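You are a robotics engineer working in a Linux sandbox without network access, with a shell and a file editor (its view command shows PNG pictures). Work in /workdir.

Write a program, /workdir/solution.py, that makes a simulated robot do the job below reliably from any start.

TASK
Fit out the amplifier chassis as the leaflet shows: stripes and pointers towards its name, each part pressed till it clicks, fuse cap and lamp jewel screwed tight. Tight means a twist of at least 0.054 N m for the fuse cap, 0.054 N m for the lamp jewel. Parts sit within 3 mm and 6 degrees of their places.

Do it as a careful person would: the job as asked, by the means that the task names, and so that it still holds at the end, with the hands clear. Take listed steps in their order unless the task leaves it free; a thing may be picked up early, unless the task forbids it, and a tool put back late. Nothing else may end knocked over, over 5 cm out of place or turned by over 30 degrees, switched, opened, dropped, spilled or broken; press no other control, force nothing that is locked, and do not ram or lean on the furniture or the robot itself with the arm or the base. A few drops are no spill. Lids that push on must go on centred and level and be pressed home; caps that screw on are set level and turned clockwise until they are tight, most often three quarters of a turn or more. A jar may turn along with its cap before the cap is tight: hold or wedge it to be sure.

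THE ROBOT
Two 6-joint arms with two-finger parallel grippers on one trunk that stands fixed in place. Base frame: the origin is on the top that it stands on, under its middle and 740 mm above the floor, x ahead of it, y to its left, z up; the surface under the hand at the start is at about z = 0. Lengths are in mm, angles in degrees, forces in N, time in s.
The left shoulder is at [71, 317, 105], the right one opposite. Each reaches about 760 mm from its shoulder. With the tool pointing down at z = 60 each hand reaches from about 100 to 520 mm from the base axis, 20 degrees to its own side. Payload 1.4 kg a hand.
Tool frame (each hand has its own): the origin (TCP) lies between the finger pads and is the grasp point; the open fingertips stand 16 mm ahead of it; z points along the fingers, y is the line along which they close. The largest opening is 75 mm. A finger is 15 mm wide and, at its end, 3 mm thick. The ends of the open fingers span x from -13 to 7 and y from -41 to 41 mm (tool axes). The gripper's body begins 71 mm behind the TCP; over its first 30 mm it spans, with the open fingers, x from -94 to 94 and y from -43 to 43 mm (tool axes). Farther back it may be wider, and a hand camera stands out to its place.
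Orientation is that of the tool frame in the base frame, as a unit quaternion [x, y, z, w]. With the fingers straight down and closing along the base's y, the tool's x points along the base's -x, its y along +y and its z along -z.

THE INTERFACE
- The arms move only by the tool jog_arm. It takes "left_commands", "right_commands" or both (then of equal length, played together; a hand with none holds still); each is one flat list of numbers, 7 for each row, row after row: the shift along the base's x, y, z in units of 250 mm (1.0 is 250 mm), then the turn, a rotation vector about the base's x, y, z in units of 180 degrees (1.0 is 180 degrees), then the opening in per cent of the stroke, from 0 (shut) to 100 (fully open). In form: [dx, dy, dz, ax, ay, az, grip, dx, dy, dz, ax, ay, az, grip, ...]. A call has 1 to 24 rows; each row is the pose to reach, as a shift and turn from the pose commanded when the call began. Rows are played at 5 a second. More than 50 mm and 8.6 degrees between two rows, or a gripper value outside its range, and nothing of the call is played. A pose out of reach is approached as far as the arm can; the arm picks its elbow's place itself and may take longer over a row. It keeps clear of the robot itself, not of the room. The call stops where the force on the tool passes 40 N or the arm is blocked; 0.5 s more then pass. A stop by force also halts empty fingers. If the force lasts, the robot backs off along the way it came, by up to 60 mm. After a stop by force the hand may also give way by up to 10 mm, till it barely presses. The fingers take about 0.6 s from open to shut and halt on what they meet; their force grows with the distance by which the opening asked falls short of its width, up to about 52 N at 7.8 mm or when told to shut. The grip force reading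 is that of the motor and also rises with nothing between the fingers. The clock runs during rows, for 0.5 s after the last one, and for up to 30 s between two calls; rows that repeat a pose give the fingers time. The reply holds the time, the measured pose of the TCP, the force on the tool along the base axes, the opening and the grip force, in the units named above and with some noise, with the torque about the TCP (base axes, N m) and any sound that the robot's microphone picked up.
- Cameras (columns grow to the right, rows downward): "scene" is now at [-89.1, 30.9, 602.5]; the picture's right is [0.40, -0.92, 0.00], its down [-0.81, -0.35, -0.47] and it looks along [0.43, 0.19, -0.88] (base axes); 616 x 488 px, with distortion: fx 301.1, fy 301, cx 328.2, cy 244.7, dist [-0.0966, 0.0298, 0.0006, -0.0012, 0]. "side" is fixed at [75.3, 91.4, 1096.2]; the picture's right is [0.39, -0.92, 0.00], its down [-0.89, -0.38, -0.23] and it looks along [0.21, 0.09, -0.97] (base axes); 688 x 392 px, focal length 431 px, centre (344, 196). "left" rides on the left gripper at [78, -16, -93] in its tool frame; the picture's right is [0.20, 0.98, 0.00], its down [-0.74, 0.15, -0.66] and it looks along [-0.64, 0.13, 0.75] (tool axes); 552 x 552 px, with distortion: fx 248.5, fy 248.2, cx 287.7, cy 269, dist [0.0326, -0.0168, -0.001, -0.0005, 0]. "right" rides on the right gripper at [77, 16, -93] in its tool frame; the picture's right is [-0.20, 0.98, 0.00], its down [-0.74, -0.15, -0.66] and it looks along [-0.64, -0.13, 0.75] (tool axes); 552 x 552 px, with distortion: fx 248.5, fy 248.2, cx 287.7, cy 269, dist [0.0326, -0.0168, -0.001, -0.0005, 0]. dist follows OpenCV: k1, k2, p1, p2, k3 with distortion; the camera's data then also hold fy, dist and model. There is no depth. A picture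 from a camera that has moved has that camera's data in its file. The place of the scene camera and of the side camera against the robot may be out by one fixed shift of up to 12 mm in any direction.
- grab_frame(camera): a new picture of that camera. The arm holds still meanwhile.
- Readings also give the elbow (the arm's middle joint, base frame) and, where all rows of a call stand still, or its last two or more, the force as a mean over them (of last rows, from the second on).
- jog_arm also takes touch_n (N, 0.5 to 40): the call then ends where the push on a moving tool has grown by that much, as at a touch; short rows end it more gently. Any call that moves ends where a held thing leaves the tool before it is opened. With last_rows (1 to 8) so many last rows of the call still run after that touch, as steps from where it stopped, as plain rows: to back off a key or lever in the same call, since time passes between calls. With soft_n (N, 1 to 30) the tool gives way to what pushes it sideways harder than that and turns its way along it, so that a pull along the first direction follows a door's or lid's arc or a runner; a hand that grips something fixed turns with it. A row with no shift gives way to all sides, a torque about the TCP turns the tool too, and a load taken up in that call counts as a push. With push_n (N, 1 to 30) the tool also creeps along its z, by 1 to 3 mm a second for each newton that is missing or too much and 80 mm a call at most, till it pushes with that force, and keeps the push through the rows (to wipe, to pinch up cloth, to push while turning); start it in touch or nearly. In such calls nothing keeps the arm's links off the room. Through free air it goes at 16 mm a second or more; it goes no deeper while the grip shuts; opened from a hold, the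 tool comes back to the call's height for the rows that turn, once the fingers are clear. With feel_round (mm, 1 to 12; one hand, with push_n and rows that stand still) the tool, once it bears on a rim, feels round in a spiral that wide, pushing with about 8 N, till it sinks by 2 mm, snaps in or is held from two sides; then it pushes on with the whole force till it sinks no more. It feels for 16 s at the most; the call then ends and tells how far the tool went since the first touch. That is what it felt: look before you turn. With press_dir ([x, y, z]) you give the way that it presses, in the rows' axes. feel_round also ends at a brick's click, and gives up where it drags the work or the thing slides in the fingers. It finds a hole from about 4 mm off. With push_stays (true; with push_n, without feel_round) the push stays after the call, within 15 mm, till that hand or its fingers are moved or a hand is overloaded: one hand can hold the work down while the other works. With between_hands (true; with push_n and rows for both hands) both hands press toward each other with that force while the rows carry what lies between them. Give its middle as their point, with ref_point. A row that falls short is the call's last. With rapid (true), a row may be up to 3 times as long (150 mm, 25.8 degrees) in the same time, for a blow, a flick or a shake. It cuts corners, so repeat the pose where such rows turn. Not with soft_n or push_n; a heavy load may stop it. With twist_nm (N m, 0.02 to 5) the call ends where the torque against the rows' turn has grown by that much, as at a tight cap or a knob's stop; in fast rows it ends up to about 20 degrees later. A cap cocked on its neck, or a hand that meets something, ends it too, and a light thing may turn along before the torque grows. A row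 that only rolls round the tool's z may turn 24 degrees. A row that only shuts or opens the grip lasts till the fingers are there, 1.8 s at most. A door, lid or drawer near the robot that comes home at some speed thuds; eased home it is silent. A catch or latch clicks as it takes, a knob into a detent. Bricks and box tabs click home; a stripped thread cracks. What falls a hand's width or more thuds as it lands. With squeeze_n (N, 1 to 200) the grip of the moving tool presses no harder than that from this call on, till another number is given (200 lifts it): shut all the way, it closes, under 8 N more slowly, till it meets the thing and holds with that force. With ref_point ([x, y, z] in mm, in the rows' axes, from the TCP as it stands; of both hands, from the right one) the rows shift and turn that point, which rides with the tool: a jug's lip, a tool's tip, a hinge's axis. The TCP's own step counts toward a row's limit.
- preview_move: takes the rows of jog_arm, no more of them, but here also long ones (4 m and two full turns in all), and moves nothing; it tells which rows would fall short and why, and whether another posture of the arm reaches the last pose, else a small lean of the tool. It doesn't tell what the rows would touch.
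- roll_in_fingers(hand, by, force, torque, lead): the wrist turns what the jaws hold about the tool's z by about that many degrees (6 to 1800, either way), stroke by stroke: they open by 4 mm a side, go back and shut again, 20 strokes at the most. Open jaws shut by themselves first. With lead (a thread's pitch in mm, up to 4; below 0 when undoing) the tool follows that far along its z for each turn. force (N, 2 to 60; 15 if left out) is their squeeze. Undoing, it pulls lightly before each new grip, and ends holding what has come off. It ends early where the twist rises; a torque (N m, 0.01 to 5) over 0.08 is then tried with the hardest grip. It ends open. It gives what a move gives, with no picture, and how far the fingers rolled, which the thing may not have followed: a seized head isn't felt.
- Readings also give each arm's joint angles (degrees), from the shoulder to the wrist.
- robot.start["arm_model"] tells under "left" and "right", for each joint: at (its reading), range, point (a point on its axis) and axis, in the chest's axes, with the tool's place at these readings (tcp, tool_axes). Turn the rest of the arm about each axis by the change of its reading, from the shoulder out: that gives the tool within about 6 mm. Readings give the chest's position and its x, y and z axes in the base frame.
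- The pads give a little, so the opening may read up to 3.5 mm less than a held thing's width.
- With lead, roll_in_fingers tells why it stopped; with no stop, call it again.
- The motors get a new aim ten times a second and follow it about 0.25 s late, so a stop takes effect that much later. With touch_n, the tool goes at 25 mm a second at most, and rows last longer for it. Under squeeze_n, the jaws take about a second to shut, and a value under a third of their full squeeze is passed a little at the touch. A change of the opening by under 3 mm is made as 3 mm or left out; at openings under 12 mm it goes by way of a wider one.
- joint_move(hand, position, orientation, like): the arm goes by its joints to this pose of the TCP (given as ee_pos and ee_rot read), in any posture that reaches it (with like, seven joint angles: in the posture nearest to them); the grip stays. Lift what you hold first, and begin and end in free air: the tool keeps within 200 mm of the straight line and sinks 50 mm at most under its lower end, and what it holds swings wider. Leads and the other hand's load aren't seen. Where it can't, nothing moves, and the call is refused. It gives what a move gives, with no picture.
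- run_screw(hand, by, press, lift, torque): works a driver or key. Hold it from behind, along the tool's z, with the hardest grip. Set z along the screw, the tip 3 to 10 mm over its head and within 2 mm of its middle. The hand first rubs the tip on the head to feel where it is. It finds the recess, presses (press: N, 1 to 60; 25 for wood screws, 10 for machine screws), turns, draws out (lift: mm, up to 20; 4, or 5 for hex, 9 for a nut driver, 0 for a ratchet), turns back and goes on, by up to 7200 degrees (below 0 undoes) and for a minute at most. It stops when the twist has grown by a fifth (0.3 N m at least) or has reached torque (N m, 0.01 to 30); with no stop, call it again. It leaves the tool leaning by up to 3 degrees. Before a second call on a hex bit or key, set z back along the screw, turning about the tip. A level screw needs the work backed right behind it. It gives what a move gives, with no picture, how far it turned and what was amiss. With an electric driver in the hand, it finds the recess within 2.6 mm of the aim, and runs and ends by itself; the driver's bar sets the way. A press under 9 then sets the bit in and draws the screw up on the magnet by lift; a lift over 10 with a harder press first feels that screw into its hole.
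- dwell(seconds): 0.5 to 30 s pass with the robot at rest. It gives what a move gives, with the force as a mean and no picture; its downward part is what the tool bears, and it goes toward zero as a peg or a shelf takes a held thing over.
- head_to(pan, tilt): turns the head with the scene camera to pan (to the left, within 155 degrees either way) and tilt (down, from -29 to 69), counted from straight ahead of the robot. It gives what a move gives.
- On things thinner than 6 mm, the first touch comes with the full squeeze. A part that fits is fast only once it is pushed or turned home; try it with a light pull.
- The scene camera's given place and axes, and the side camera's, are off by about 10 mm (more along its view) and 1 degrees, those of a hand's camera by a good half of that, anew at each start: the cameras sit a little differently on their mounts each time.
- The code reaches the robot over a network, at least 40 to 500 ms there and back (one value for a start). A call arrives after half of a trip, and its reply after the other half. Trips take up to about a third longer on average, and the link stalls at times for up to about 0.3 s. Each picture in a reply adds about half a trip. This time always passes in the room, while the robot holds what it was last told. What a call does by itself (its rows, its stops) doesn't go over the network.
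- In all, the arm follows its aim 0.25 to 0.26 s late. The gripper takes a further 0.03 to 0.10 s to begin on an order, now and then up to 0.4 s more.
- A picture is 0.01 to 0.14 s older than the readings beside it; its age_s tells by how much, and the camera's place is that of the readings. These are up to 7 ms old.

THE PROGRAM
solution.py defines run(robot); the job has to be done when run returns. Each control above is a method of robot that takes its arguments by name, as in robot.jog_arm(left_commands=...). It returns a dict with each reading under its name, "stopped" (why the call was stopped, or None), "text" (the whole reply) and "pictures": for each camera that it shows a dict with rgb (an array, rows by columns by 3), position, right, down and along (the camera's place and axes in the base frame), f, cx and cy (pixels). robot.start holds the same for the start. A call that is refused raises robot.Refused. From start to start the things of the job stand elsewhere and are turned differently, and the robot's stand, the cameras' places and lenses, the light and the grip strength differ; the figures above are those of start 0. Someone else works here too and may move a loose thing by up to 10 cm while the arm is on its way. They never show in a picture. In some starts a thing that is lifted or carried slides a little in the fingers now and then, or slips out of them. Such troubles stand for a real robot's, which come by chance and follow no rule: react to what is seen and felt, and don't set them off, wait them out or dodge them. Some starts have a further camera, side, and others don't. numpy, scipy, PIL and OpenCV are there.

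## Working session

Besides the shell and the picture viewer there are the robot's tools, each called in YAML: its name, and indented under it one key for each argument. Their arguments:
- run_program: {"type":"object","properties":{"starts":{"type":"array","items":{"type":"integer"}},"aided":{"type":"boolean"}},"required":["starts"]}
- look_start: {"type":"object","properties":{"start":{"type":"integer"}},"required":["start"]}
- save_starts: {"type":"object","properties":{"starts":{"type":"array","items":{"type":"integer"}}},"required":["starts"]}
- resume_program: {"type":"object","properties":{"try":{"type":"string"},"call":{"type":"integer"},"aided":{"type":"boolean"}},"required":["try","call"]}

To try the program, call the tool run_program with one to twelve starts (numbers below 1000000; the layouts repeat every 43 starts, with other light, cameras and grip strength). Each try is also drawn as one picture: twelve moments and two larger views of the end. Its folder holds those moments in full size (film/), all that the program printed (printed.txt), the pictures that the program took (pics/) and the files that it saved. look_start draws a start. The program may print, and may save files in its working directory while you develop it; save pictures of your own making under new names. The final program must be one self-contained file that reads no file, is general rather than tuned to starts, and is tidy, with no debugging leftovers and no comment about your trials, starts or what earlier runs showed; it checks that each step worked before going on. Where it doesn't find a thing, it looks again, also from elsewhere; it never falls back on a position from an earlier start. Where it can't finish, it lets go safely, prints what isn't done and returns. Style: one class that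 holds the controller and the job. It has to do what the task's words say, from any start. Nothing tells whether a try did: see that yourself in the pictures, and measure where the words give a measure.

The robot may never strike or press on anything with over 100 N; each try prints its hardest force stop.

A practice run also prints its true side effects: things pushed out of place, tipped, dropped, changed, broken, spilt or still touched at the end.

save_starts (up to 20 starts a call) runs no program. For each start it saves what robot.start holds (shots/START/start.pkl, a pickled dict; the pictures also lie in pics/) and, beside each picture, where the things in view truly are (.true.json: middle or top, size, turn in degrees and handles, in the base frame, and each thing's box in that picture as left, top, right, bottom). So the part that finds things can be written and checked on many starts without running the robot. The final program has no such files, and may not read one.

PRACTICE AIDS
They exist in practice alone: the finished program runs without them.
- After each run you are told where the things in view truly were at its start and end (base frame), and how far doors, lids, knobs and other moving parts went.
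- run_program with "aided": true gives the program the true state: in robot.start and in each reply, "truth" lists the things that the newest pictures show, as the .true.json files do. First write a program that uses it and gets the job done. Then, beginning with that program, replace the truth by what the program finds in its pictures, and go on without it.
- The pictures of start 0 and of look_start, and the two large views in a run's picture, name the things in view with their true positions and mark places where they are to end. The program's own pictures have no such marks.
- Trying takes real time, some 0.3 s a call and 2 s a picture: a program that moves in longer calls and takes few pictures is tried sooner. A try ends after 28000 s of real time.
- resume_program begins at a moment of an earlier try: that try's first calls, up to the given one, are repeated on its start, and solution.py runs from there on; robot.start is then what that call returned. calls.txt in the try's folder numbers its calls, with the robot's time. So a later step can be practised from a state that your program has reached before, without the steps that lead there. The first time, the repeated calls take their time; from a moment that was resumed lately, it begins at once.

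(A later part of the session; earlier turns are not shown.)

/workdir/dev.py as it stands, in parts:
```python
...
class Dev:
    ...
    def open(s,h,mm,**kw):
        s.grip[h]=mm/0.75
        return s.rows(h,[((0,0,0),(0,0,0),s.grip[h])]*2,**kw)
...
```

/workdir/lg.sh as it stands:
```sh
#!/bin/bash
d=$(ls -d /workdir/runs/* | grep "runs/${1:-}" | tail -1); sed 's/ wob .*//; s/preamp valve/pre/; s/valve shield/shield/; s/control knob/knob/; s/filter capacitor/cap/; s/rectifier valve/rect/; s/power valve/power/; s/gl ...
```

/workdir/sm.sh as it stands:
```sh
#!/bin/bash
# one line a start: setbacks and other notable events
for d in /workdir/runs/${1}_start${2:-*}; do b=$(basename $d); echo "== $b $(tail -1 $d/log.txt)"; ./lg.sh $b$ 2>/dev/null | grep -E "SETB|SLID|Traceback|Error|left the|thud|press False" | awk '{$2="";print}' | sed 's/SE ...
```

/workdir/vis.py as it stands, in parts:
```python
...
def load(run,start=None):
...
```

```bash
cd /workdir && ./sm.sh 033; cat devjob.py; W=170 ./lg.sh '033_start11$' | head -120
```

```text
== 033_start1  863  1907s done 17 cpu 74
104  the left hand is caught on something;107  cap SLID [0.3 0.8 -18.1 0.7 -0.3 0];822  knob SLID [-2.5 2.9 0.3 0.7 0.6 0];

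== 033_start10 1209  2776s done 17 cpu 113
178  a power is not where it was;252  ! stopped in row 6 (left hand): the held thing left the tool; the;252  the left arm was stopped: stopped in row 6 (left hand): the held ;276  a power stands otherwise than it seemed;310  power SLID [4.1 0 3.8 0 -3.1 0];504  pre SLID [0 10.8 0.2 9.5 0 0];516  pF;529  pF;542  pF;555  pF;568  pF;581  pF;594  pF;595  a pre does not go into its place;606  pre SLID [0 -8.7 2.1 -8.7 0 0];1160  the stripe of a knob does not show;

== 033_start11  379  1039s done 1 cpu 150
122  the left hand is caught on something;128  the left hand is caught on something;134  the left hand is caught on something;139  the left hand is caught on something;144  the left hand is caught on something;149  the left hand is caught on something;154  the left hand is caught on something;171  cap SLID [-7.6 -4.4 -1.4 -2.9 4.9 0];174  a cap sits too badly in the fingers;233  ! heard: thud;235  a cap did not stay where it was put;316  a cap is not to be found;379  a cap is not to be found;

== 033_start16  906  2370s done 17 cpu 90
102  ! stopped in row 4 (left hand): the held thing left the tool; the;102  the left arm was stopped: stopped in row 4 (left hand): the held ;196  power SLID [12.7 0 0.6 0 -8.7 0];524  pF;528  shield SLID [-0.1 -0.4 13.4 1.3 -0.5 0];

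== 033_start5  898  2029s done 17 cpu 88
468  shield SLID [-3.2 0 -3.8 0 -0.6 0];

== 033_start8  918  2309s done 17 cpu 91
230  rect SLID [-0.1 -0.1 -6.9 0.5 -0.4 0];450  shield SLID [-1.4 0.5 -4.7 0.4 1.2 0];

"""development subclass: logs, compares with the truth, writes checkpoints"""
import sys; sys.path.insert(0,'/workdir')
from core import *
import core,pickle,time,traceback,os,glob
np.set_printoptions(precision=1,suppress=True,linewidth=200)
HT=dict(zip(KINDS,(74,88,98,58,64,32,20,25,20)))
class Proxy:
    def __init__(s,robot,n=0): s.r=robot;s.n=n;s.start=robot.start;s.Refused=robot.Refused
    def __getattr__(s,k):
        f=getattr(s.r,k)
        def call(**a):
            s.n+=1
            return f(**a)
        return call
def f1(a): return '['+' '.join(f'{x:.1f}' for x in np.ravel(a))+']'
class Dev(AmplifierFitter):
    SKIP=('robot','reply','log','file','t0','truth','stop_after')
    def __init__(s,robot,n=0):
        s.setup();super().__init__(Proxy(robot,n))
    def setup(s):
        s.log=[];s.t0=time.process_time();s.truth=None;s.file=open('log.txt','w',buffering=1);s.stop_after=None
    def say(s,*a): print(f'{s.robot.n:4d} {s.reply["time_s"]:5.0f}s',*a,file=s.file)
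    def grab(s,camera):
        r=s.robot.grab_frame(camera=camera);v=s.make_view(r['pictures'][camera]);v.truth=s.truth=r.get('truth');v.camera=camera;v.call=s.robot.n
        return v
    def locate(s,part,views=()):
        s.say('LOCATE',part.kind.name,f1(carry(inverse(s.chassis),[part.last[:3,3]])));super().locate(part,views)
    def best_match(s,part,*a):
        r=super().best_match(part,*a);s.say('  match',s.describe(part,r) if r is not None else None);return r
    def steady_view(s,h):
        v=super().steady_view(h);s.keep(v);return v
    def keep(s,v):
        w={k:x for k,x in vars(v).items() if k not in('gradients','grey','rgb','free','tints','open')}
        w['places']=list(s.places);w['parts']=[(p.kind.name,p.pose,getattr(p,'sunk',0)) for p in s.parts];s.log.append(w)
    def W(s):
        c=s.chassis[:3,3];return s.chassis@shift(-(290 if c[0]<315 else 340),-round(c[1]/50)*50,-50)
    def true_of(s,part,pose=None):
        pose=part.pose if pose is None else pose
        ts=[t for t in s.truth or () if t['name']==part.kind.name]
        if not ts or pose is None: return None
        c=carry(pose,[(0,0,HT[part.kind.name]/2)])[0]
        t=min(ts,key=lambda t:np.linalg.norm(carry(s.W(),[t['centre']])[0]-c))
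        return t,c-carry(s.W(),[t['centre']])[0]
    def describe(s,part,pose=None):
        pose=part.pose if pose is None else pose
        if pose is None: return 'nowhere'
        L=inverse(s.chassis)@pose;tilt=np.degrees(np.arccos(min(1,L[2,2])))
        out=f'{part.kind.name} at {f1(L[:3,3])} yaw {heading(L[:3,0]):.1f} tilt {tilt:.1f}'
        t=s.true_of(part,pose)
        if t: out+=(f' head {heading(L[:3,2]):.0f}' if tilt>20 else '')+f' | err {f1(t[1])} true yaw {wrapped(t[0]["yaw"]+90):.0f} tilt {t[0]["tilt"]} foot {t[0]["foot_top_z"][0]-50:.0f}'
        return out
    def play(s,h,joints,**o):
        try: super().play(h,joints,**o)
        finally:
            if getattr(s,'gaps',None) is not None: s.gaps.append((s.read[h]-s.aim[h])[:3,3])
            for l in s.reply['text'].split('\n'):
                if 'heard' in l or 'slid' in l or 'left the' in l: s.say('   !',l[:150])
    def settle(s,hand,*a):
        s.gaps=[]
        try: super().settle(hand,*a)
        finally:
            if len(s.gaps)>2: s.say('  settle',*map(f1,s.gaps),'q',f1(s.joints(hand)))
            s.gaps=None
    def judge(s,part,pose,views):
        r=super().judge(part,pose,views);s.last_sure='%.2f %.2f'%r[1:];return r
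    def measure(s,part,views,*a):
        ok=super().measure(part,views,*a);s.say('  measure',ok,s.last_sure,s.describe(part),'known' if part.turn_known else '','marks',views[-1].marks,'wob',f1(to_step(views[-1].wobble)));return ok
    def measure_held(s,hand,view,striped):
        p=s.held[hand];g=p.in_hand
        try: super().measure_held(hand,view,striped)
        finally: s.say('  held',s.describe(p),'sup %.2f %.2f apart %.1f'%s.dbg[:3],'SLID '+f1(to_step(inverse(g)@p.in_hand)) if np.abs((g-p.in_hand)[:3,3]).max()>0.1 else '','marks',view.marks,'wob',f1(to_step(view.wobble)))
    def plan_move(s,part,seat):
        t=time.process_time();m=super().plan_move(part,seat)
        if m:
            g=m.grasp;s.say(' plan',part.kind.name,f1((inverse(s.chassis)@part.pose)[:3,3]),f'{m.hand} cost {m.cost:.1f} tilt {np.degrees(np.arccos(-g[2,2])):.0f} az {heading(g[:3,1])-90:.0f} h {g[2,3]:.0f} yaw {m.yaw}','final' if m.spot.final else 'via '+f1((inverse(s.chassis)@s.where(m.spot))[:3,3]),f'{time.process_time()-t:.1f}s')
        else: s.say(' plan',part.kind.name,'NONE',f'{time.process_time()-t:.1f}s')
        return m
    def pick(s,m):
        s.say('PICK',m.hand,s.describe(m.part));super().pick(m);s.say('  opening',s.reply[m.hand+'_opening'])
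    def put(s,hand,spot,yaw,retreat):
        s.say('PUT',f1((inverse(s.chassis)@s.where(spot))[:3,3]),f'yaw {yaw:.0f}');super().put(hand,spot,yaw,retreat)
    def lower(s,hand,tool,top,bottom):
        r=super().lower(hand,tool,top,bottom);s.say('  lower',f1(s.foot_gap(hand,tool)),'F',f1(s.reply[hand+'_contact_force']));return r
    def feel_height(s,hand,spot,tool):
        r=super().feel_height(hand,spot,tool);s.say('  felt %.1f'%(r-tool[2,3]));return r
    def foot_gap(s,hand,tool):
        r=super().foot_gap(hand,tool)
        if sys._getframe(1).f_code.co_name=='press': s.say('    gap',f1(r),'F',f1(s.reply[hand+'_contact_force']))
        return r
    def press(s,hand,tool):
        r=super().press(hand,tool);s.say('  press',r,f1(s.foot_gap(hand,tool)));return r
    def set_opening(s,h,o,**k):
        if o>0 and sys._getframe(1).f_code.co_name=='screw': s.say('   stroke',f1(np.array(sys._getframe(1).f_locals.get('moments',[]))*100),'z',f1((inverse(s.chassis)@s.tool(h))[:3,3]),'open',s.reply[h+'_opening'])
        return super().set_opening(h,o,**k)
    def advance(s,seats):
        seat=seats[0]
        pickle.dump({k:x for k,x in vars(s).items() if k not in s.SKIP},open(f'ck{s.robot.n}.pkl','wb'))
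        s.say('=== seat',next(k for k,x in enumerate(s.seats) if x is seat),seat.kind.name,f'cpu {time.process_time()-s.t0:.0f}')
        if s.stop_after is not None and s.seats[s.stop_after].done: raise SystemExit
        try: super().advance(seats)
        except Setback as e:
            s.say('SETBACK',e);s.count=getattr(s,'count',0)+1
            if s.count>getattr(s,'most',8): raise SystemExit
            raise
    def go(s,what):
        try: what()
        except SystemExit: s.say('exit')
        except Exception: s.say(traceback.format_exc());print(traceback.format_exc()[-600:])
        finally:
            s.say('done',sum(x.done for x in s.seats),f'cpu {time.process_time()-s.t0:.0f}');print('done',sum(x.done for x in s.seats))
            pickle.dump(s.log,open('views.pkl','wb'))
def rundir(run,start=None): return sorted(glob.glob(f'/workdir/runs/{run:03d}_start{"*" if start is None else start}'))[0]
def restored(run,call,robot=None,start=None):
    A=Dev.__new__(Dev);A.setup();vars(A).update(pickle.load(open(f'{rundir(run,start)}/ck{call}.pkl','rb')))
    for n,k in A.kinds.items(): vars(k).update(vars(make_kind(n,KINDS[n])))
    A.doubt=getattr(A,'doubt',0)
    for p in A.parts:
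        p.inspected=getattr(p,'inspected',False);p.trusted=getattr(p,'trusted',False);p.lay=getattr(p,'lay',False)
        if np.shape(getattr(p,'last',0))==(3,): p.last=shift(*p.last)
    for h in A.holders+A.seats:
        if h.fixture: h.fixture.sunk=0
    if robot: A.robot=Proxy(robot,call);A.reply=robot.start
    else: A.robot=SimpleNamespace(n=call);A.reply={'time_s':0};A.file=sys.stdout
    return A
 43 101s m True 0.86 0.50 cap at [0.1 230 -42.7] yaw 45 | err [0.1 0.1 0.3] T 10 tilt 0 foot -43 marks 0
 43 101s m False -0.10 0.21 cap at [0 390.2 -43] yaw 0 | err [1.9 -37.8 23] T -180 tilt 90 foot -51 marks 0
 43 101s m True 0.79 0.47 power at [77.1 230 -42.9] yaw -9 | err [0.1 0 0.1] T -5 tilt 0 foot -43 marks 0
 43 101s m True 0.68 0.42 power at [76.8 309.8 -42.9] yaw -6 | err [0.8 0.8 0.1] T -6 tilt 0 foot -43 marks 0
 43 101s m False 0.01 0.17 rect at [77 390.2 -43] yaw 0 | err [-31 67.3 32] T -69 tilt 86 foot -57 marks 0
 43 101s m True 0.83 0.46 pre at [-77 229.9 -40.8] yaw 12 | err [0 -0.1 0.2] T 8 tilt 0 foot -41 marks 0
 43 101s m True 0.85 0.42 pre at [-76.8 309.7 -40.9] yaw 12 | err [0.2 -0.3 0.1] T -12 tilt 0 foot -41 marks 0
 43 101s m True 0.91 0.45 pre at [-76.8 389.6 -41.1] yaw 0 | err [0.2 -0.4 -0.1] T 9 tilt 0 foot -41 marks 0
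 43 101s m True 0.78 0.45 shield at [77 -230.4 -44.8] yaw -0.1 | err [0 -0.4 0.2] T 7 tilt 0 foot -45 marks 0
 43 101s m True 0.78 0.42 shield at [76.9 -310.1 -44.9] yaw -0.1 | err [-0.1 -0.1 0.1] T -1 tilt 0 foot -45 marks 0
 43 101s m True 0.58 0.44 shield at [77.1 -390.2 -45] yaw -0.1 | err [0.1 -0.2 0] T -5 tilt 0 foot -45 marks 0
 43 101s m True 0.32 0.48 fuse at [-76.9 -230.1 -44.6] yaw -0.1 | err [0.1 -0.1 0.4] T 0 tilt 0 foot -45 marks 0
 43 101s m True 0.90 0.63 jewel at [-77 -389.9 -44.3] yaw -0.1 marks 0
 43 101s m True 0.93 0.60 fuse cap at [-77.1 -310 -44.3] yaw -0.1 | err [-0.1 0 0.2] T 0 tilt 0 foot -45 marks 0
 43 101s m True 0.94 0.64 knob at [0.1 -230.2 -44.3] yaw -5.8 | err [0.1 -0.2 0.7] T -5 tilt 0 foot -45 known marks 0
 43 101s m True 0.85 0.63 knob at [0 -310.2 -44.2] yaw -5.8 | err [0 -0.2 0.8] T -6 tilt 0 foot -45 known marks 0
 43 101s m True 0.84 0.57 knob at [0.8 -390.9 -44.9] yaw -1.4 | err [0.8 -0.9 0.1] T -1 tilt 0 foot -45 known marks 0
 43 101s LOCATE cap [0 390.2 -43]
 43 101s match cap at [-41.2 428.1 -27.8] yaw 5.4 tilt 89.7 head 0 | err [-2.2 0.3 1.4] T -180 tilt 90 foot -51
 51 129s match cap at [-40.8 428.1 -27.6] yaw 0.6 tilt 89.8 head 0 | err [-1.8 0.4 1.5] T -180 tilt 90 foot -51
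 51 129s LOCATE rect [77.2 390.3 -43]
 51 129s match rect at [87.8 368.6 -29.3] yaw -65.5 tilt 85.9 head -66 | err [0.1 1.2 0.2] T -69 tilt 86 foot -57
 59 152s match rect at [85.5 367.5 -30] yaw -63.8 tilt 85.5 head -64 | err [-0.9 0.7 -0.2] T -69 tilt 86 foot -57
 59 152s === seat 0 cap cpu 31
 63 162s m True 0.44 0.53 cap at [0.5 230.3 -43.3] yaw 9.4 | err [0.5 0.3 -0.3] T 10 tilt 0 foot -43 known marks 0
 63 162s plan cap [0.5 230.3 -43.3] left cost 4.2 tilt 10 az -10 h 64 yaw 0 final 0.2s
 63 162s PICK left cap at [0.5 230.3 -43.3] yaw 9.4 | err [0.5 0.3 -0.3] T 10 tilt 0 foot -43
 67 173s m True 0.66 0.48 cap at [0.1 230.1 -43.1] yaw 9.3 | err [0.1 0.1 -0.1] T 10 tilt 0 foot -43 known marks 2
 71 183s m True 0.64 0.43 cap at [0.3 230 -43.2] yaw 9 | err [0.2 0 -0.2] T 10 tilt 0 foot -43 known marks 0
 73 189s opening 31.5
 73 189s PUT [72 -31 0] yaw 0
 76 197s held cap at [70.6 -31.8 24.6] yaw 0.1 tilt 0.3 | err [0.7 0.2 -0.4] T 0 tilt 0 foot 24 sup 0.45 0.44 apart 0.3 marks 5
 80 208s held cap at [71.8 -31.2 16.2] yaw 0.1 | err [0.8 -0.2 0.2] T 0 tilt 0 foot 16 sup 0.44 0.41 apart 0.2 marks 5
 82 214s lower [0.7 -1.1 8.9] F [1.5 0.3 3.3]
 82 214s gap [0.7 -1.1 8.9] F [1.5 0.3 3.3]
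 83 217s gap [0.7 -0.8 4.9] F [1.7 0.2 6.8]
 84 219s gap [-0.2 -1.1 2.9] F [-0.4 -0.1 10.7]
 85 221s gap [-0.2 -0.6 1.3] F [-0.1 -0.5 15.7]
 86 224s ! heard: snap
 87 226s gap [0.5 -0.4 0.2] F [-0.7 -0.3 -2.2]
 87 226s press True [0.5 -0.4 0.2]
 89 230s === seat 1 cap cpu 33
 89 230s plan cap [-42 427.8 -27.6] left cost 39.7 tilt 70 az 30 h 69 yaw 350 via [0 390.2 -43] 0.4s
 89 230s PICK left cap at [-42 427.8 -27.6] yaw 0.7 tilt 89.8 head 1 | err [-3 0.2 1.5] T -180 tilt 90 foot -51
 94 245s m True 0.61 0.39 cap at [-40.5 429 -25.5] yaw -179.4 tilt 91.2 head 1 | err [-1.5 1.6 2.7] T -180 tilt 90 foot -51 marks 0
 98 259s settle [1.3 -0.3 4.8] [0.1 0.5 4.7] [0 1 4.3] q [-36.8 62.7 40 75.6 128.3 -30.1]
 99 259s m True 0.61 0.41 cap at [-42.1 429.6 -25.5] yaw -178.5 tilt 91.7 head 2 | err [-2.2 1.8 2.4] T -180 tilt 90 foot -51 marks 0
 103 273s settle [0.5 -0.5 4.4] [-0.2 0.6 4.8] [-0.1 0.4 4.7] q [-36.8 64.8 36.4 78.3 129.3 -28.9]
 104 273s m True 0.60 0.39 cap at [-42.3 429.3 -25.8] yaw -178.1 tilt 91.8 head 2 | err [-2.4 1.8 2] T -180 tilt 90 foot -51 marks 0
 108 286s settle [-0.5 0.6 4.5] [-0.4 0.6 4.6] [-0.7 0.6 4.3] q [-37 64.9 36.4 78.3 129 -28.7]
 109 286s m True 0.60 0.40 cap at [-42.3 429.3 -25.8] yaw -177.6 tilt 92.4 head 3 | err [-2.4 2.1 1.6] T -180 tilt 90 foot -51 marks 0
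 113 300s settle [-0.3 -0.1 5.3] [-0.2 0 4.9] [-0.2 0.5 4.6] q [-37 68.5 29.7 82.8 129.3 -27.9]
 114 300s m True 0.62 0.40 cap at [-41.7 430.4 -27.3] yaw -178.1 tilt 91.9 head 2 | err [-1.7 3 0.5] T -180 tilt 90 foot -51 marks 0
 116 305s opening 31.5
 116 305s PUT [0 390.2 -43] yaw 350
 122 326s settle [5.8 11 -12.4] [-4.5 -8.5 -20.9] [-1.6 -7 -8.5] [5.3 4.2 -23] q [-66.2 8.9 133.7 -27.4 45.4 -21.5]
 122 326s SETBACK the left hand is caught on something
 122 326s === seat 1 cap cpu 35
 123 328s PUT [0 390.2 -43] yaw 330
 128 345s settle [1.9 6.1 -22.8] [-0.1 -0.6 -14] [-1 -6 -2.3] [2.7 -0.1 -23.2] q [-70.7 18 114.6 7.7 26.5 -49.3]
 128 345s SETBACK the left hand is caught on something
 128 345s === seat 1 cap cpu 35
 128 345s PUT [0 390.2 -43] yaw 50
 134 365s settle [3.3 4.3 -22.5] [0.4 -4.2 -14] [-3.3 -1.5 -3.3] [4.2 3.3 -24.7] q [-37.7 7 139 -35.8 127.6 17.4]
 134 365s SETBACK the left hand is caught on something
 134 365s === seat 1 cap cpu 35
 134 365s PUT [0 390.2 -43] yaw 50
 139 380s settle [4.1 3.7 -24.8] [-1.1 -3.8 -14] [-4 -1.3 -2.8] [2.4 4 -24.5] q [-38 6.7 139.1 -35.3 127.2 17.3]
 139 380s SETBACK the left hand is caught on something
 139 380s === seat 1 cap cpu 35
 139 380s PUT [0 230.2 -43] yaw 330
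 144 399s settle [4.8 5.6 -23.7] [-5.8 0.9 -13.4] [-0.6 -5 -3.1] [3.4 3.2 -23.9] q [-57.9 -12.8 152.2 -15.4 34.8 -31.3]
 144 399s SETBACK the left hand is caught on something
 144 399s === seat 1 cap cpu 35
 144 399s PUT [0 390.2 -43] yaw 50
 149 417s settle [2.4 5.8 -24.6] [-2.8 -4.5 -15.3] [-1.4 -1.7 -1.9] [1.9 5.2 -24.6] q [-38.1 7 139.2 -36.1 127.5 17.1]
 149 417s SETBACK the left hand is caught on something
 149 417s === seat 1 cap cpu 35
 149 417s PUT [0 390.2 -43] yaw 330
 154 435s settle [2.4 8 -24.9] [-2.9 -3.2 -14.7] [-0.3 -3.8 -3.5] [3 1.6 -23.6] q [-70.9 18.9 113.6 8.6 25.6 -49.9]
 154 435s SETBACK the left hand is caught on something
 154 435s === seat 1 cap cpu 36
 154 435s PUT [0 390.2 -43] yaw 50
 158 451s settle [0.1 9.2 -24.4] [-1.6 -6.7 -17] [-0.7 -0.2 -0.8] q [-36.7 2.7 133.6 -21.5 131 18.9]
 159 451s held cap at [-0.6 391.1 -17.4] yaw 50 tilt 0.5 | err [-0.3 8 4.6] T -66 tilt 2 foot -23 sup 0.34 0.39 apart 4.1 marks 0
 161 460s lower [1.1 1.5 5.8] F [-0.2 -0.3 0.4]
 162 462s felt -5.5
 165 467s held cap at [0.6 388 -36.9] yaw 50.5 tilt 0.9 | err [0.3 6.5 2.1] T -66 tilt 2 foot -40 sup 0.33 0.41 apart 4.7 marks 0
 167 476s lower [4.3 6.6 9.2] F [-1.7 0 2.8]
 171 484s held cap at [-1.3 381.2 -38] yaw 50.2 tilt 5.9 | err [-0.7 1 0.8] T -66 tilt 2 foot -39 sup 0.34 0.44 apart 5.6 SLID [-7.6 -4.4 -1.4 -2.9 4.9 0] marks 0
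 173 492s lower [7.3 6.3 16.3] F [-4.1 -4.7 8.6]
 174 494s SETBACK a cap sits too badly in the fingers
 174 494s === seat 1 cap cpu 37
 175 496s PUT [103 461 -33.6] yaw 310
 179 514s settle [-1 0.6 1.1] [-0.9 -0.3 -2.2] [0.9 0 2.5] q [-63.3 48.1 60.9 49.6 75.5 87.1]
 180 514s held cap at [105.7 460.7 -19.3] yaw 60.1 tilt 90.1 head 150 | err [2.6 -1.9 2.6] T -27 tilt 86 foot -45 sup 0.40 0.41 apart 1.9 marks 0
 184 527s settle [0.5 -0.8 -0.2] [0.6 1.3 0.4] [0.2 1.7 0.5] q [-63.4 48.5 62.4 47.4 75.6 86.9]
 185 527s held cap at [105 462 -29.2] yaw 60.1 tilt 90 head 150 | err [2.9 -1.6 2.8] T -28 tilt 86 foot -55 sup 0.40 0.42 apart 1.9 marks 0
 187 533s lower [1.9 1.1 3.7] F [0 -0.1 1.2]
 192 540s m True 0.67 0.47 cap at [102.1 461.3 -32] yaw 60.5 tilt 90.9 head 151 | err [0.7 0.1 0.4] T -29 tilt 90 foot -52 marks 0
 192 540s plan cap [102.1 461.3 -32] left cost 37.1 tilt 60 az 30 h 56 yaw 320 via [0 390.2 -43] 0.4s
 192 540s PICK left cap at [102.1 461.3 -32] yaw 60.5 tilt 90.9 head 151 | err [0.7 0.1 0.4] T -29 tilt 90 foot -52
 197 557s settle [0.1 -0.7 1.7] [0.6 -0.5 1.2] [-0.8 -0.2 -1.9] q [-69 49 61.7 51.5 58.3 81.7]
 198 557s m True 0.71 0.59 cap at [103.6 460.7 -33.5] yaw 61.4 tilt 90 head 151 | err [2.1 -0.6 -0.5] T -29 tilt 90 foot -52 marks 0
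 202 571s settle [0.3 0.2 3.1] [1 1.5 2.1] [0 0.1 1.8] q [-66 52.1 63.1 44.7 60.1 85.5]
 203 571s m True 0.73 0.53 cap at [103.7 459.9 -32.4] yaw 60.9 tilt 90.3 head 151 | err [2.3 -1.3 0.3] T -29 tilt 90 foot -52 marks 0
 206 577s m True 0.76 0.52 cap at [103.9 459.9 -32.6] yaw 60.9 tilt 90.4 head 151 | err [2.5 -1.3 0.1] T -29 tilt 90 foot -52 marks 0
 209 584s opening 31.8
 209 584s PUT [0 390.2 -43] yaw 320
 214 602s settle [-0.9 -0.9 -6.7] [-0.3 -0.9 0.3] [-0.4 0.2 -0.6] q [-68.1 23.2 96.2 39.5 33.9 -67.4]
 215 602s held cap at [-0.3 390.6 -20.1] yaw -39.9 tilt 0.3 | err [1.8 -0.2 0.9] T -161 tilt 0 foot -22 sup 0.37 0.38 apart 2.9 marks 0
 217 611s lower [0.2 1.6 6.9] F [-0.1 0.6 1.2]
 218 613s felt -4.4
 222 622s held cap at [0.1 389.9 -32.2] yaw -40 tilt 0.3 | err [2.2 1 0.8] T -161 tilt 0 foot -34 sup 0.42 0.47 apart 2.7 marks 0
 224 630s lower [4.6 1.5 6.1] F [-1 -0.3 3.4]
 228 638s held cap at [0.7 389.8 -32.6] yaw -40 | err [1.7 -0.1 1.4] T -161 tilt 0 foot -34 sup 0.43 0.45 apart 1.9 marks 0
 230 646s lower [3.6 3 4.4] F [0.3 -0.4 2.4]
 233 652s ! heard: thud
 235 653s m False 0.22 0.10 cap at [0 390.2 -43] yaw -40 | err [-71.1 421.4 -43] T 0 tilt 0 foot 0 marks 0
 235 653s SETBACK a cap did not stay where it was put
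```

```bash
cd /workdir && ls runs/033_start11 | head -30; sed -n 92,120p runs/033_start11/calls.txt | cut -c1-260; cat t30.py; python3 - <<'E'
import pickle
s=pickle.load(open('shots/11/start.pkl','rb'));print(s['arm_model']['left']['range'])
E
```

```text
calls.txt
ck122.pkl
ck128.pkl
ck134.pkl
ck139.pkl
ck144.pkl
ck149.pkl
ck154.pkl
ck174.pkl
ck235.pkl
ck316.pkl
ck59.pkl
ck89.pkl
film
film.png
log.txt
pics
printed.txt
solution.py
views.pkl
92 241.2 s jog_arm
93 244.9 s jog_arm
94 245.3 s grab_frame
95 247.8 s jog_arm
96 251.5 s jog_arm
97 255.2 s jog_arm
98 258.9 s jog_arm
99 259.3 s grab_frame
100 261.4 s jog_arm
101 265.1 s jog_arm
102 268.8 s jog_arm
103 272.6 s jog_arm
104 272.9 s grab_frame
105 275.1 s jog_arm
106 278.8 s jog_arm
107 282.6 s jog_arm
108 286.2 s jog_arm
109 286.7 s grab_frame
110 288.7 s jog_arm
111 292.4 s jog_arm
112 296.2 s jog_arm
113 299.9 s jog_arm
114 300.3 s grab_frame
115 302.7 s jog_arm
116 304.6 s jog_arm
117 310.5 s jog_arm
118 312.6 s jog_arm
119 316.4 s jog_arm
120 320.1 s jog_arm
from rv import *
import sys
st=int(sys.argv[2]);calls=[int(x) for x in sys.argv[3:]]
grid([lab(cv2.resize(gain(upright(v),0.7),(480,480)),f'{st} {v.call}') for v in views(int(sys.argv[1]),st,calls)],min(3,len(calls)))
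[[-148.0, 173.0], [-88.0, 118.0], [0.0, 0.0], [2.0, 175.0], [-88.0, 88.0], [2.0, 178.0], [-118.0, 118.0]]
```

```bash
cd /workdir && python3 t30.py 33 11 94 99 104 114 159 171
```

```text
(no output)
```

View /workdir/v/a.png

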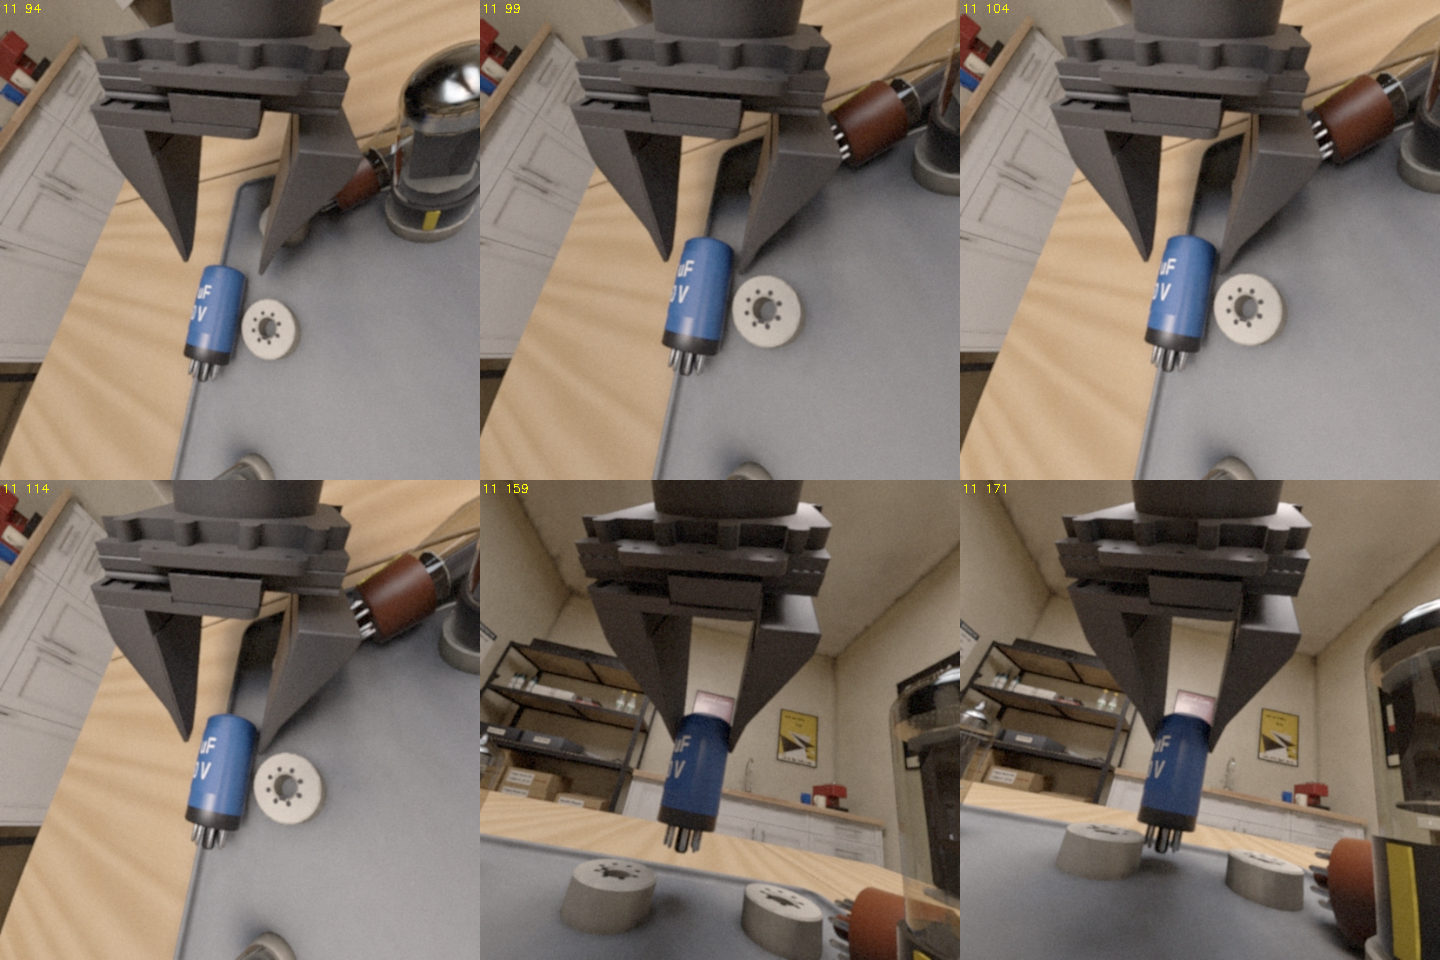

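```bash
cd /workdir && cat src/f_see.py; sed -n 76,90p src/d_class.py
```

```text
    # ------------------------------------------------------------ placing the cameras

    def make_view(self, picture):
        axes = Rotation.from_matrix(np.array([picture["right"], picture["down"], picture["along"]]).T)
        pose = shift(*picture["position"])
        pose[:3, :3] = axes.as_matrix()
        rgb = np.asarray(picture["rgb"], np.float32)
        return SimpleNamespace(
            pose=pose, rgb=rgb, grey=rgb.mean(2), gradients=gradients(rgb), free=np.ones(rgb.shape[:2], np.float32),
            focal=np.array([picture["f"], picture.get("fy", picture["f"])]), fixes={}, marks=0,
            centre=np.array([picture["cx"], picture["cy"]]), dist=picture.get("dist", np.zeros(5)))

    def grab(self, camera):
        return self.make_view(self.robot.grab_frame(camera=camera)["pictures"][camera])

    def hand_view(self, hand):
        """A picture from a hand's camera, placed by the arm's readings and calibration."""
        view = self.grab(hand)
        self.mount.setdefault(hand, inverse(self.read[hand]) @ view.pose)
        self.read[hand] = view.pose @ inverse(self.mount[hand])
        view.hand, view.joints, view.opening = hand, self.joints(hand), self.reply[hand + "_opening"]
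        self.place_view(view)
        if hand not in self.finger_fix and self.held[hand] is None:
            self.fit_fingers(view)
        self.mask_gripper(view)
        view.grey_level = self.grey_level(view)
        return view

    def steady_view(self, hand):
        """A view from the resting hand, placed exactly by the chassis and the trays where it shows them."""
        view = self.hand_view(hand)
        self.anchor(view)
        return view

    def grey_level(self, view):
        """The colour that the trays' grey has in a view, as its exposure changes from picture to picture."""
        def shown(name, half_x, half_y, height):
            points = carry(self.place(name), level_grid((0, 0, height), half_x, half_y, 10).reshape(-1, 3))
            return sample(view.rgb, project(view, points[in_sight(view, points) & ~self.behind_chassis(view, points)])) + 1

        floors = np.vstack([shown(side, 110, 110, TRAY_FLOOR) for side in HANDS])
        greys = self.greys[view.hand]
        if len(floors) > 50:
            greys.append(np.median(floors, 0))
        usual = np.median(greys, 0) if greys else np.full(3, 110.0)
        levels = np.concatenate([floors[:, 1], shown("chassis", 100, 140, 0.5)[:, 1] / CHASSIS_SHADE])
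        return (usual * (np.median(levels) / usual[1] if len(levels) > 30 else 1)).astype(np.float32)

    def anchor(self, view):
        """Finds the landmarks in a view and improves the calibration by them."""
        known = sum(fix.hand == view.hand for fix in self.fixes)
        spread = np.repeat([(14, 3), (6, 1.2), (4, 0.8), (3, 0.6), (2, 0.4)][min(known, 4)], 3)
        if known < 4:
            self.sight_chassis(view, spread)
        self.fix_by_marks(view, spread, 4.0)
        self.fix_by_marks(view, spread, 2.0)
        if known or view.fixes:
            for side in HANDS:
                self.fix_by_tray(view, side, spread)
        if view.fixes:
            self.note_fixes(view)
            self.calibrate()
        self.place_view(view)

    def anchor_again(self, views):
        """Goes over earlier views once more, now that the calibration tells closely where their landmarks are."""
        spread = np.repeat((2, 0.4), 3)
        self.fixes = [fix for fix in self.fixes if not any(fix.joints is view.joints for view in views)]
        for view in views:
            view.fixes = {}
            self.place_view(view)
            self.fix_by_marks(view, spread, 4.0)
            self.fix_by_marks(view, spread, 2.0)
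            for side in HANDS:
                self.fix_by_tray(view, side, spread)
            if view.fixes:
                self.note_fixes(view)
        self.calibrate()
        for view in views:
            self.place_view(view)

    def place_view(self, view):
        """Sets the pose of a view from the arm's readings and from the landmarks found in it."""
        tool, mount = self.true_tool(view.hand, view.joints), self.camera_mount(view.hand)
        information, pull = np.diag(WOBBLE ** -2.0), np.zeros(6)
        for index, (seen, known) in view.fixes.items():
            information = information + known
            pull += known @ to_step(inverse(tool) @ self.places[index] @ seen @ inverse(mount))
        view.wobble = to_pose(np.linalg.solve(information, pull))
        view.tool = tool @ view.wobble
        view.pose = view.tool @ mount

    def finger_lines(self, hand, opening):
        for outline, side in zip(FINGER_OUTLINES, (HANDS[hand], -HANDS[hand])):
            yield side, (outline + [0, opening / 2, 0]) * [1, side, 1]

    def mask_gripper(self, view):
        """Marks the pixels that the gripper leaves free."""
        shapes = [[(x, y, z) for x in (8, -62) for y in (-65, 65) for z in (-63, -130)]]
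        for side, line in self.finger_lines(view.hand, view.opening):
            root = (FINGER_ROOT + [0, view.opening / 2, 0]) * [1, side, 1]
            shapes += [line[1:6], np.vstack([line[:2], line[5:], root])]
        for corners in shapes:
            pixels = np.round(project(view, carry(view.tool, corners))).astype(np.int32)
            cv2.fillConvexPoly(view.free, cv2.convexHull(pixels), 0)
        view.free = cv2.erode(view.free, np.ones((5, 5)), borderValue=0)

    def fit_fingers(self, view):
        """Finds from the open fingers' outline how the camera truly sits on the hand."""
        points, tangents = [], []
        for side, line in self.finger_lines(view.hand, view.opening):
            for a, b in zip(line, line[1:]):
                count = max(3, int(np.linalg.norm(b - a) / 2))
                points += list(a + (b - a) * (np.arange(count)[:, None] + 0.5) / count)
                tangents += [unit(b - a) * side] * count
        nominal = view.pose @ inverse(self.mount[view.hand])
        step, information, support = fit_outline(
            lambda step: [(view, nominal @ to_pose(step), np.array(points), np.array(tangents), np.ones(len(points)))],
            CALIBRATION_SPREAD[6:12], (30, 12, 4, 2.5))
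        if support > 0.5:
            self.finger_fix[view.hand] = step, np.linalg.cholesky(information + 1e-6 * np.eye(6)).T
            self.calibration[view.hand][6:12] = step
            self.place_view(view)

    def mark_scores(self, view, reach):
        """For each mark in sight: its place and how well the picture matches it at shifts of up to a reach."""
        for (_, place, width, height), (picture, mask) in zip(MARKS, self.mark_pictures):
            area = carry(self.chassis, level_grid(place, height / 2 + 1.5, width / 2 + 1, 3).reshape(-1, 3))
            if not in_sight(view, area).all():
                continue
            half_x, half_y = (np.array(picture.shape) // 2 + round(reach / MARK_PITCH)) * MARK_PITCH
            patch = sample(view.grey, project(view, carry(self.chassis, level_grid(place, half_x, half_y, MARK_PITCH))))
            scores = cv2.matchTemplate(patch, picture, cv2.TM_CCOEFF_NORMED, mask=mask)
            yield np.array(place, float), np.nan_to_num(scores, posinf=0, neginf=0).clip(-1, 1)

    def sight_chassis(self, view, spread):
        """Turns and shifts a view roughly to where it must be to show the marks as it does."""
        reach = round(3 * spread[0] + 12 * spread[3])
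        found = list(self.mark_scores(view, reach))
        if len(found) < 5:
            return
        places = np.array([place for place, _ in found])
        tables = [cv2.GaussianBlur(cv2.dilate(scores.clip(0.3) ** 2, np.ones((5, 5))), (0, 0), 2) for _, scores in found]
        eye = inverse(self.chassis) @ view.pose

        def score(steps):
            rays = carry(eye @ inverse(to_pose(steps)) @ inverse(eye), places) - eye[:3, 3]
            gaps = eye[:3, 3] + rays * ((places[:, 2] - eye[2, 3]) / rays[..., 2])[..., None] - places
            cells = (reach - gaps[..., 1::-1]) / MARK_PITCH
            return sum(sample(table, cells[:, k]) for k, table in enumerate(tables))

        view.pose = view.pose @ to_pose(search(score, spread, 8, 12000))
        view.tool = view.pose @ inverse(self.camera_mount(view.hand))

    def fix_by_marks(self, view, spread, reach):
        """Places a view exactly by the names and sockets of the chassis."""
        places, pixels = [], []
        for place, scores in self.mark_scores(view, reach):
            row, column = np.unravel_index(scores.argmax(), scores.shape)
            if scores[row, column] > 0.7 and 0 < row < len(scores) - 1 and 0 < column < len(scores) - 1:
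                cell = np.array([row + peak_offset(*scores[row - 1:row + 2, column]),
                                 column + peak_offset(*scores[row, column - 1:column + 2])])
                places.append(place)
                pixels.append(project(view, carry(self.chassis, [place + [*(reach - cell * MARK_PITCH), 0]]))[0])
        view.marks = 0
        view.fixes.pop(self.landmark["chassis"], None)
        if len(places) < 2:
            return self.place_view(view)
        points, start, mount = carry(self.chassis, places), view.tool, self.camera_mount(view.hand)

        def misses(step):
            view.tool = start @ to_pose(step)
            view.pose = view.tool @ mount
            return (project(view, points) - pixels).ravel() / 0.15

        step = np.zeros(6)
        for scale in (30, 10, 4, 2, 2):
            gaps = misses(step)
            slopes = np.array([misses(step + 0.01 * e) - gaps for e in np.eye(6)]).T / 0.01
            weights = np.repeat(1 / (1 + (gaps.reshape(-1, 2) ** 2).sum(1) / scale ** 2), 2)
            information = slopes.T * weights @ slopes
            step -= np.linalg.solve(information + np.diag(spread ** -2.0), slopes.T @ (weights * gaps) + step / spread ** 2)
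        view.marks = int((np.linalg.norm(misses(step).reshape(-1, 2), axis=1) < 4).sum())
        if view.marks >= (2 if spread[0] <= 2 else 5):
            view.fixes[self.landmark["chassis"]] = inverse(self.chassis) @ view.pose, information
        else:
            self.place_view(view)

    def fix_by_tray(self, view, side, spread):
        """Finds where a view stands to a tray by the tray's grey edge against the wood."""
        index = self.landmark[side]
        sightings = sum(index in fix.indices for fix in self.fixes)
        spread = spread + np.repeat((0, 0) if sightings > 1 else (4, 0.5), 3)
        in_tool = inverse(view.tool) @ self.places[index]
        points, tangents = tray_outline(carry(inverse(self.places[index]), view.pose[None, :3, 3])[0])
        placed = carry(self.places[index], points)
        shown = in_sight(view, placed) & ~self.behind_chassis(view, placed)
        shown &= np.linalg.norm(placed - view.pose[:3, 3], axis=1) < 450
        if shown.sum() < 45:
            return
        red, _, blue = cv2.split(cv2.GaussianBlur(view.rgb / view.grey_level, (0, 0), 0.6))
        greyest = cv2.erode(np.log((red + 0.1) / (blue + 0.1)), np.ones((9, 9)))[..., None]
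        warmth = SimpleNamespace(**vars(view))
        warmth.gradients = [slope * (greyest < 0.17) for slope in gradients(160 * (red - blue))]
        points, tangents = carry(in_tool, points[shown]), tangents[shown] @ in_tool[:3, :3].T
        step, information, support = fit_outline(
            lambda step: [(warmth, view.tool @ to_pose(step), points, tangents, -np.ones(len(points)))],
            spread, (6 * spread[0], 6, 3, 2.5))
        if support > 0.56:
            view.fixes[index] = inverse(view.tool @ to_pose(step) @ in_tool) @ view.pose, information * 0.5

    def behind_chassis(self, view, points):
        line = carry(inverse(self.chassis), np.linspace(points, view.pose[:3, 3], 60)[1:])
        return np.any([(line > (x0, y0, -99)).all(-1) & (line < (x1, y1, top)).all(-1)
                       for x0, x1, y0, y1, top in FURNITURE], (0, 1))

    def note_fixes(self, view):
        """Keeps for the calibration how a view stood to its landmarks; all of them share the arm's wobble."""
        indices = (list(view.fixes) * 3)[:3]
        blocks = [view.fixes[index][1] * (k < len(view.fixes)) for k, index in enumerate(indices)]
        stacked = np.vstack(blocks)
        information = block_diag(*blocks) - stacked @ np.linalg.solve(sum(blocks) + np.diag(WOBBLE ** -2.0), stacked.T)
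        values, vectors = np.linalg.eigh(information)
        self.fixes.append(SimpleNamespace(
            hand=view.hand, joints=view.joints, indices=indices, seen=[view.fixes[index][0] for index in indices],
            root=(vectors * np.sqrt(values.clip(0))).T))

    def calibrate(self):
        """Fits both arms' errors and the landmarks' places to all the views that show landmarks."""
        start = np.array(self.places)
        fixes = {hand: [np.array([getattr(fix, key) for fix in self.fixes if fix.hand == hand])
                        for key in ("joints", "indices", "seen", "root")] for hand in HANDS}
        size = 2 * len(CALIBRATION_MEAN)

        def misses(x):
            moves = x[size:].reshape(-1, 3)
            places = start @ shift(moves[:, 0], moves[:, 1], 0) @ turn("z", moves[:, 2])
            self.places = list(places)
            rows = [(moves / [30, 30, 4]).ravel()]
            for hand, calibration in zip(HANDS, x[:size].reshape(2, -1)):
                self.calibration[hand] = calibration.copy()
                rows.append((calibration - CALIBRATION_MEAN) / CALIBRATION_SPREAD)
                if hand in self.finger_fix:
                    step, root = self.finger_fix[hand]
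                    rows.append(root @ (calibration[6:12] - step))
                joints, indices, seen, roots = fixes[hand]
                if len(joints):
                    tools = places[indices] @ seen @ inverse(self.camera_mount(hand))
                    gaps = small_step(inverse(self.true_tool(hand, joints))[:, None] @ tools)
                    rows.append(np.einsum("nij,nj->ni", roots, gaps.reshape(-1, 18)).ravel())
            return np.concatenate(rows)

        guess = np.concatenate([*self.calibration.values(), np.zeros(3 * len(start))])
        return misses(least_squares(misses, guess, loss="soft_l1", f_scale=2.0, max_nfev=8, ftol=1e-3, x_scale="jac").x)

    def set_landmark(self, name, pose):
        """Sets where the chassis or a tray is thought to be; earlier views no longer bear on it, as it may have moved."""
        self.landmark[name] = len(self.places)
        self.places.append(pose)

    def find_chassis(self, view):
        """How well a picture of the scene camera shows the chassis, and the chassis' rough pose in it."""
        pitch = 3.0
        grid = level_grid((330, 0, CHASSIS_TOP + 14), 330, 720, pitch)
        ground = np.log(sample(view.rgb, project(view, grid)).min(2) + 20)
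        ground -= cv2.GaussianBlur(ground, (0, 0), 8)
        plan = level_grid(0, 114, 150, pitch)
        window = np.ones(plan.shape[:2], np.float32)
        contrast = np.sqrt(cv2.matchTemplate(ground ** 2, window, cv2.TM_CCORR) + 0.01 * window.size)
        best = (-1, None)
        for yaw in range(-44, 45, 2):
            local = carry(turn("z", -yaw), plan)
            drawn = np.zeros(plan.shape[:2], np.float32)
            for name, place, width, height in MARKS:
                gap = local[..., :2] - place[:2]
                if name in PIN_RINGS:
                    drawn += np.linalg.norm(gap, axis=-1) < width * 0.8
                else:
                    drawn += 0.4 * (np.abs(gap) < (height / 2, width / 2)).all(-1)
            drawn = cv2.GaussianBlur(drawn, (0, 0), 1) - cv2.GaussianBlur(drawn, (0, 0), 8)
            _, score, _, (column, row) = cv2.minMaxLoc(
                cv2.matchTemplate(ground, drawn, cv2.TM_CCOEFF) / np.linalg.norm(drawn) / contrast)
            if score > best[0]:
                x, y, _ = grid[row + len(plan) // 2, column + plan.shape[1] // 2]
                best = (score, shift(x, y, CHASSIS_TOP) @ turn("z", yaw))
        return best

    def strain(self, hand, joints, pushing):
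        """Which share of the allowed lead a push takes that aims at other joint angles than the arm has."""
        gap = inverse(self.links(hand, joints)[-1]) @ self.links(hand, pushing)[-1]
        angle = np.degrees(np.arccos(np.clip((np.trace(gap, axis1=-2, axis2=-1) - 2) / 2, -1, 1)))
        return np.maximum(np.linalg.norm(gap[..., :3, 3], axis=-1) / MOST_LEAD[0], angle / MOST_LEAD[1])

    def joint_errors(self, hand, joints, calibration):
        """By how much the joints truly stand beyond what they read."""
        return calibration[:6] + self.levers(hand, joints, (-44, 0, -86)) * [0, *calibration[12:16], 0]

    def true_tool(self, hand, joints, calibration=None):
        calibration = self.calibration[hand] if calibration is None else calibration
        tool = self.links(hand, joints + self.joint_errors(hand, joints, calibration))[-1]
        return self.base_step(hand, calibration) @ tool
```

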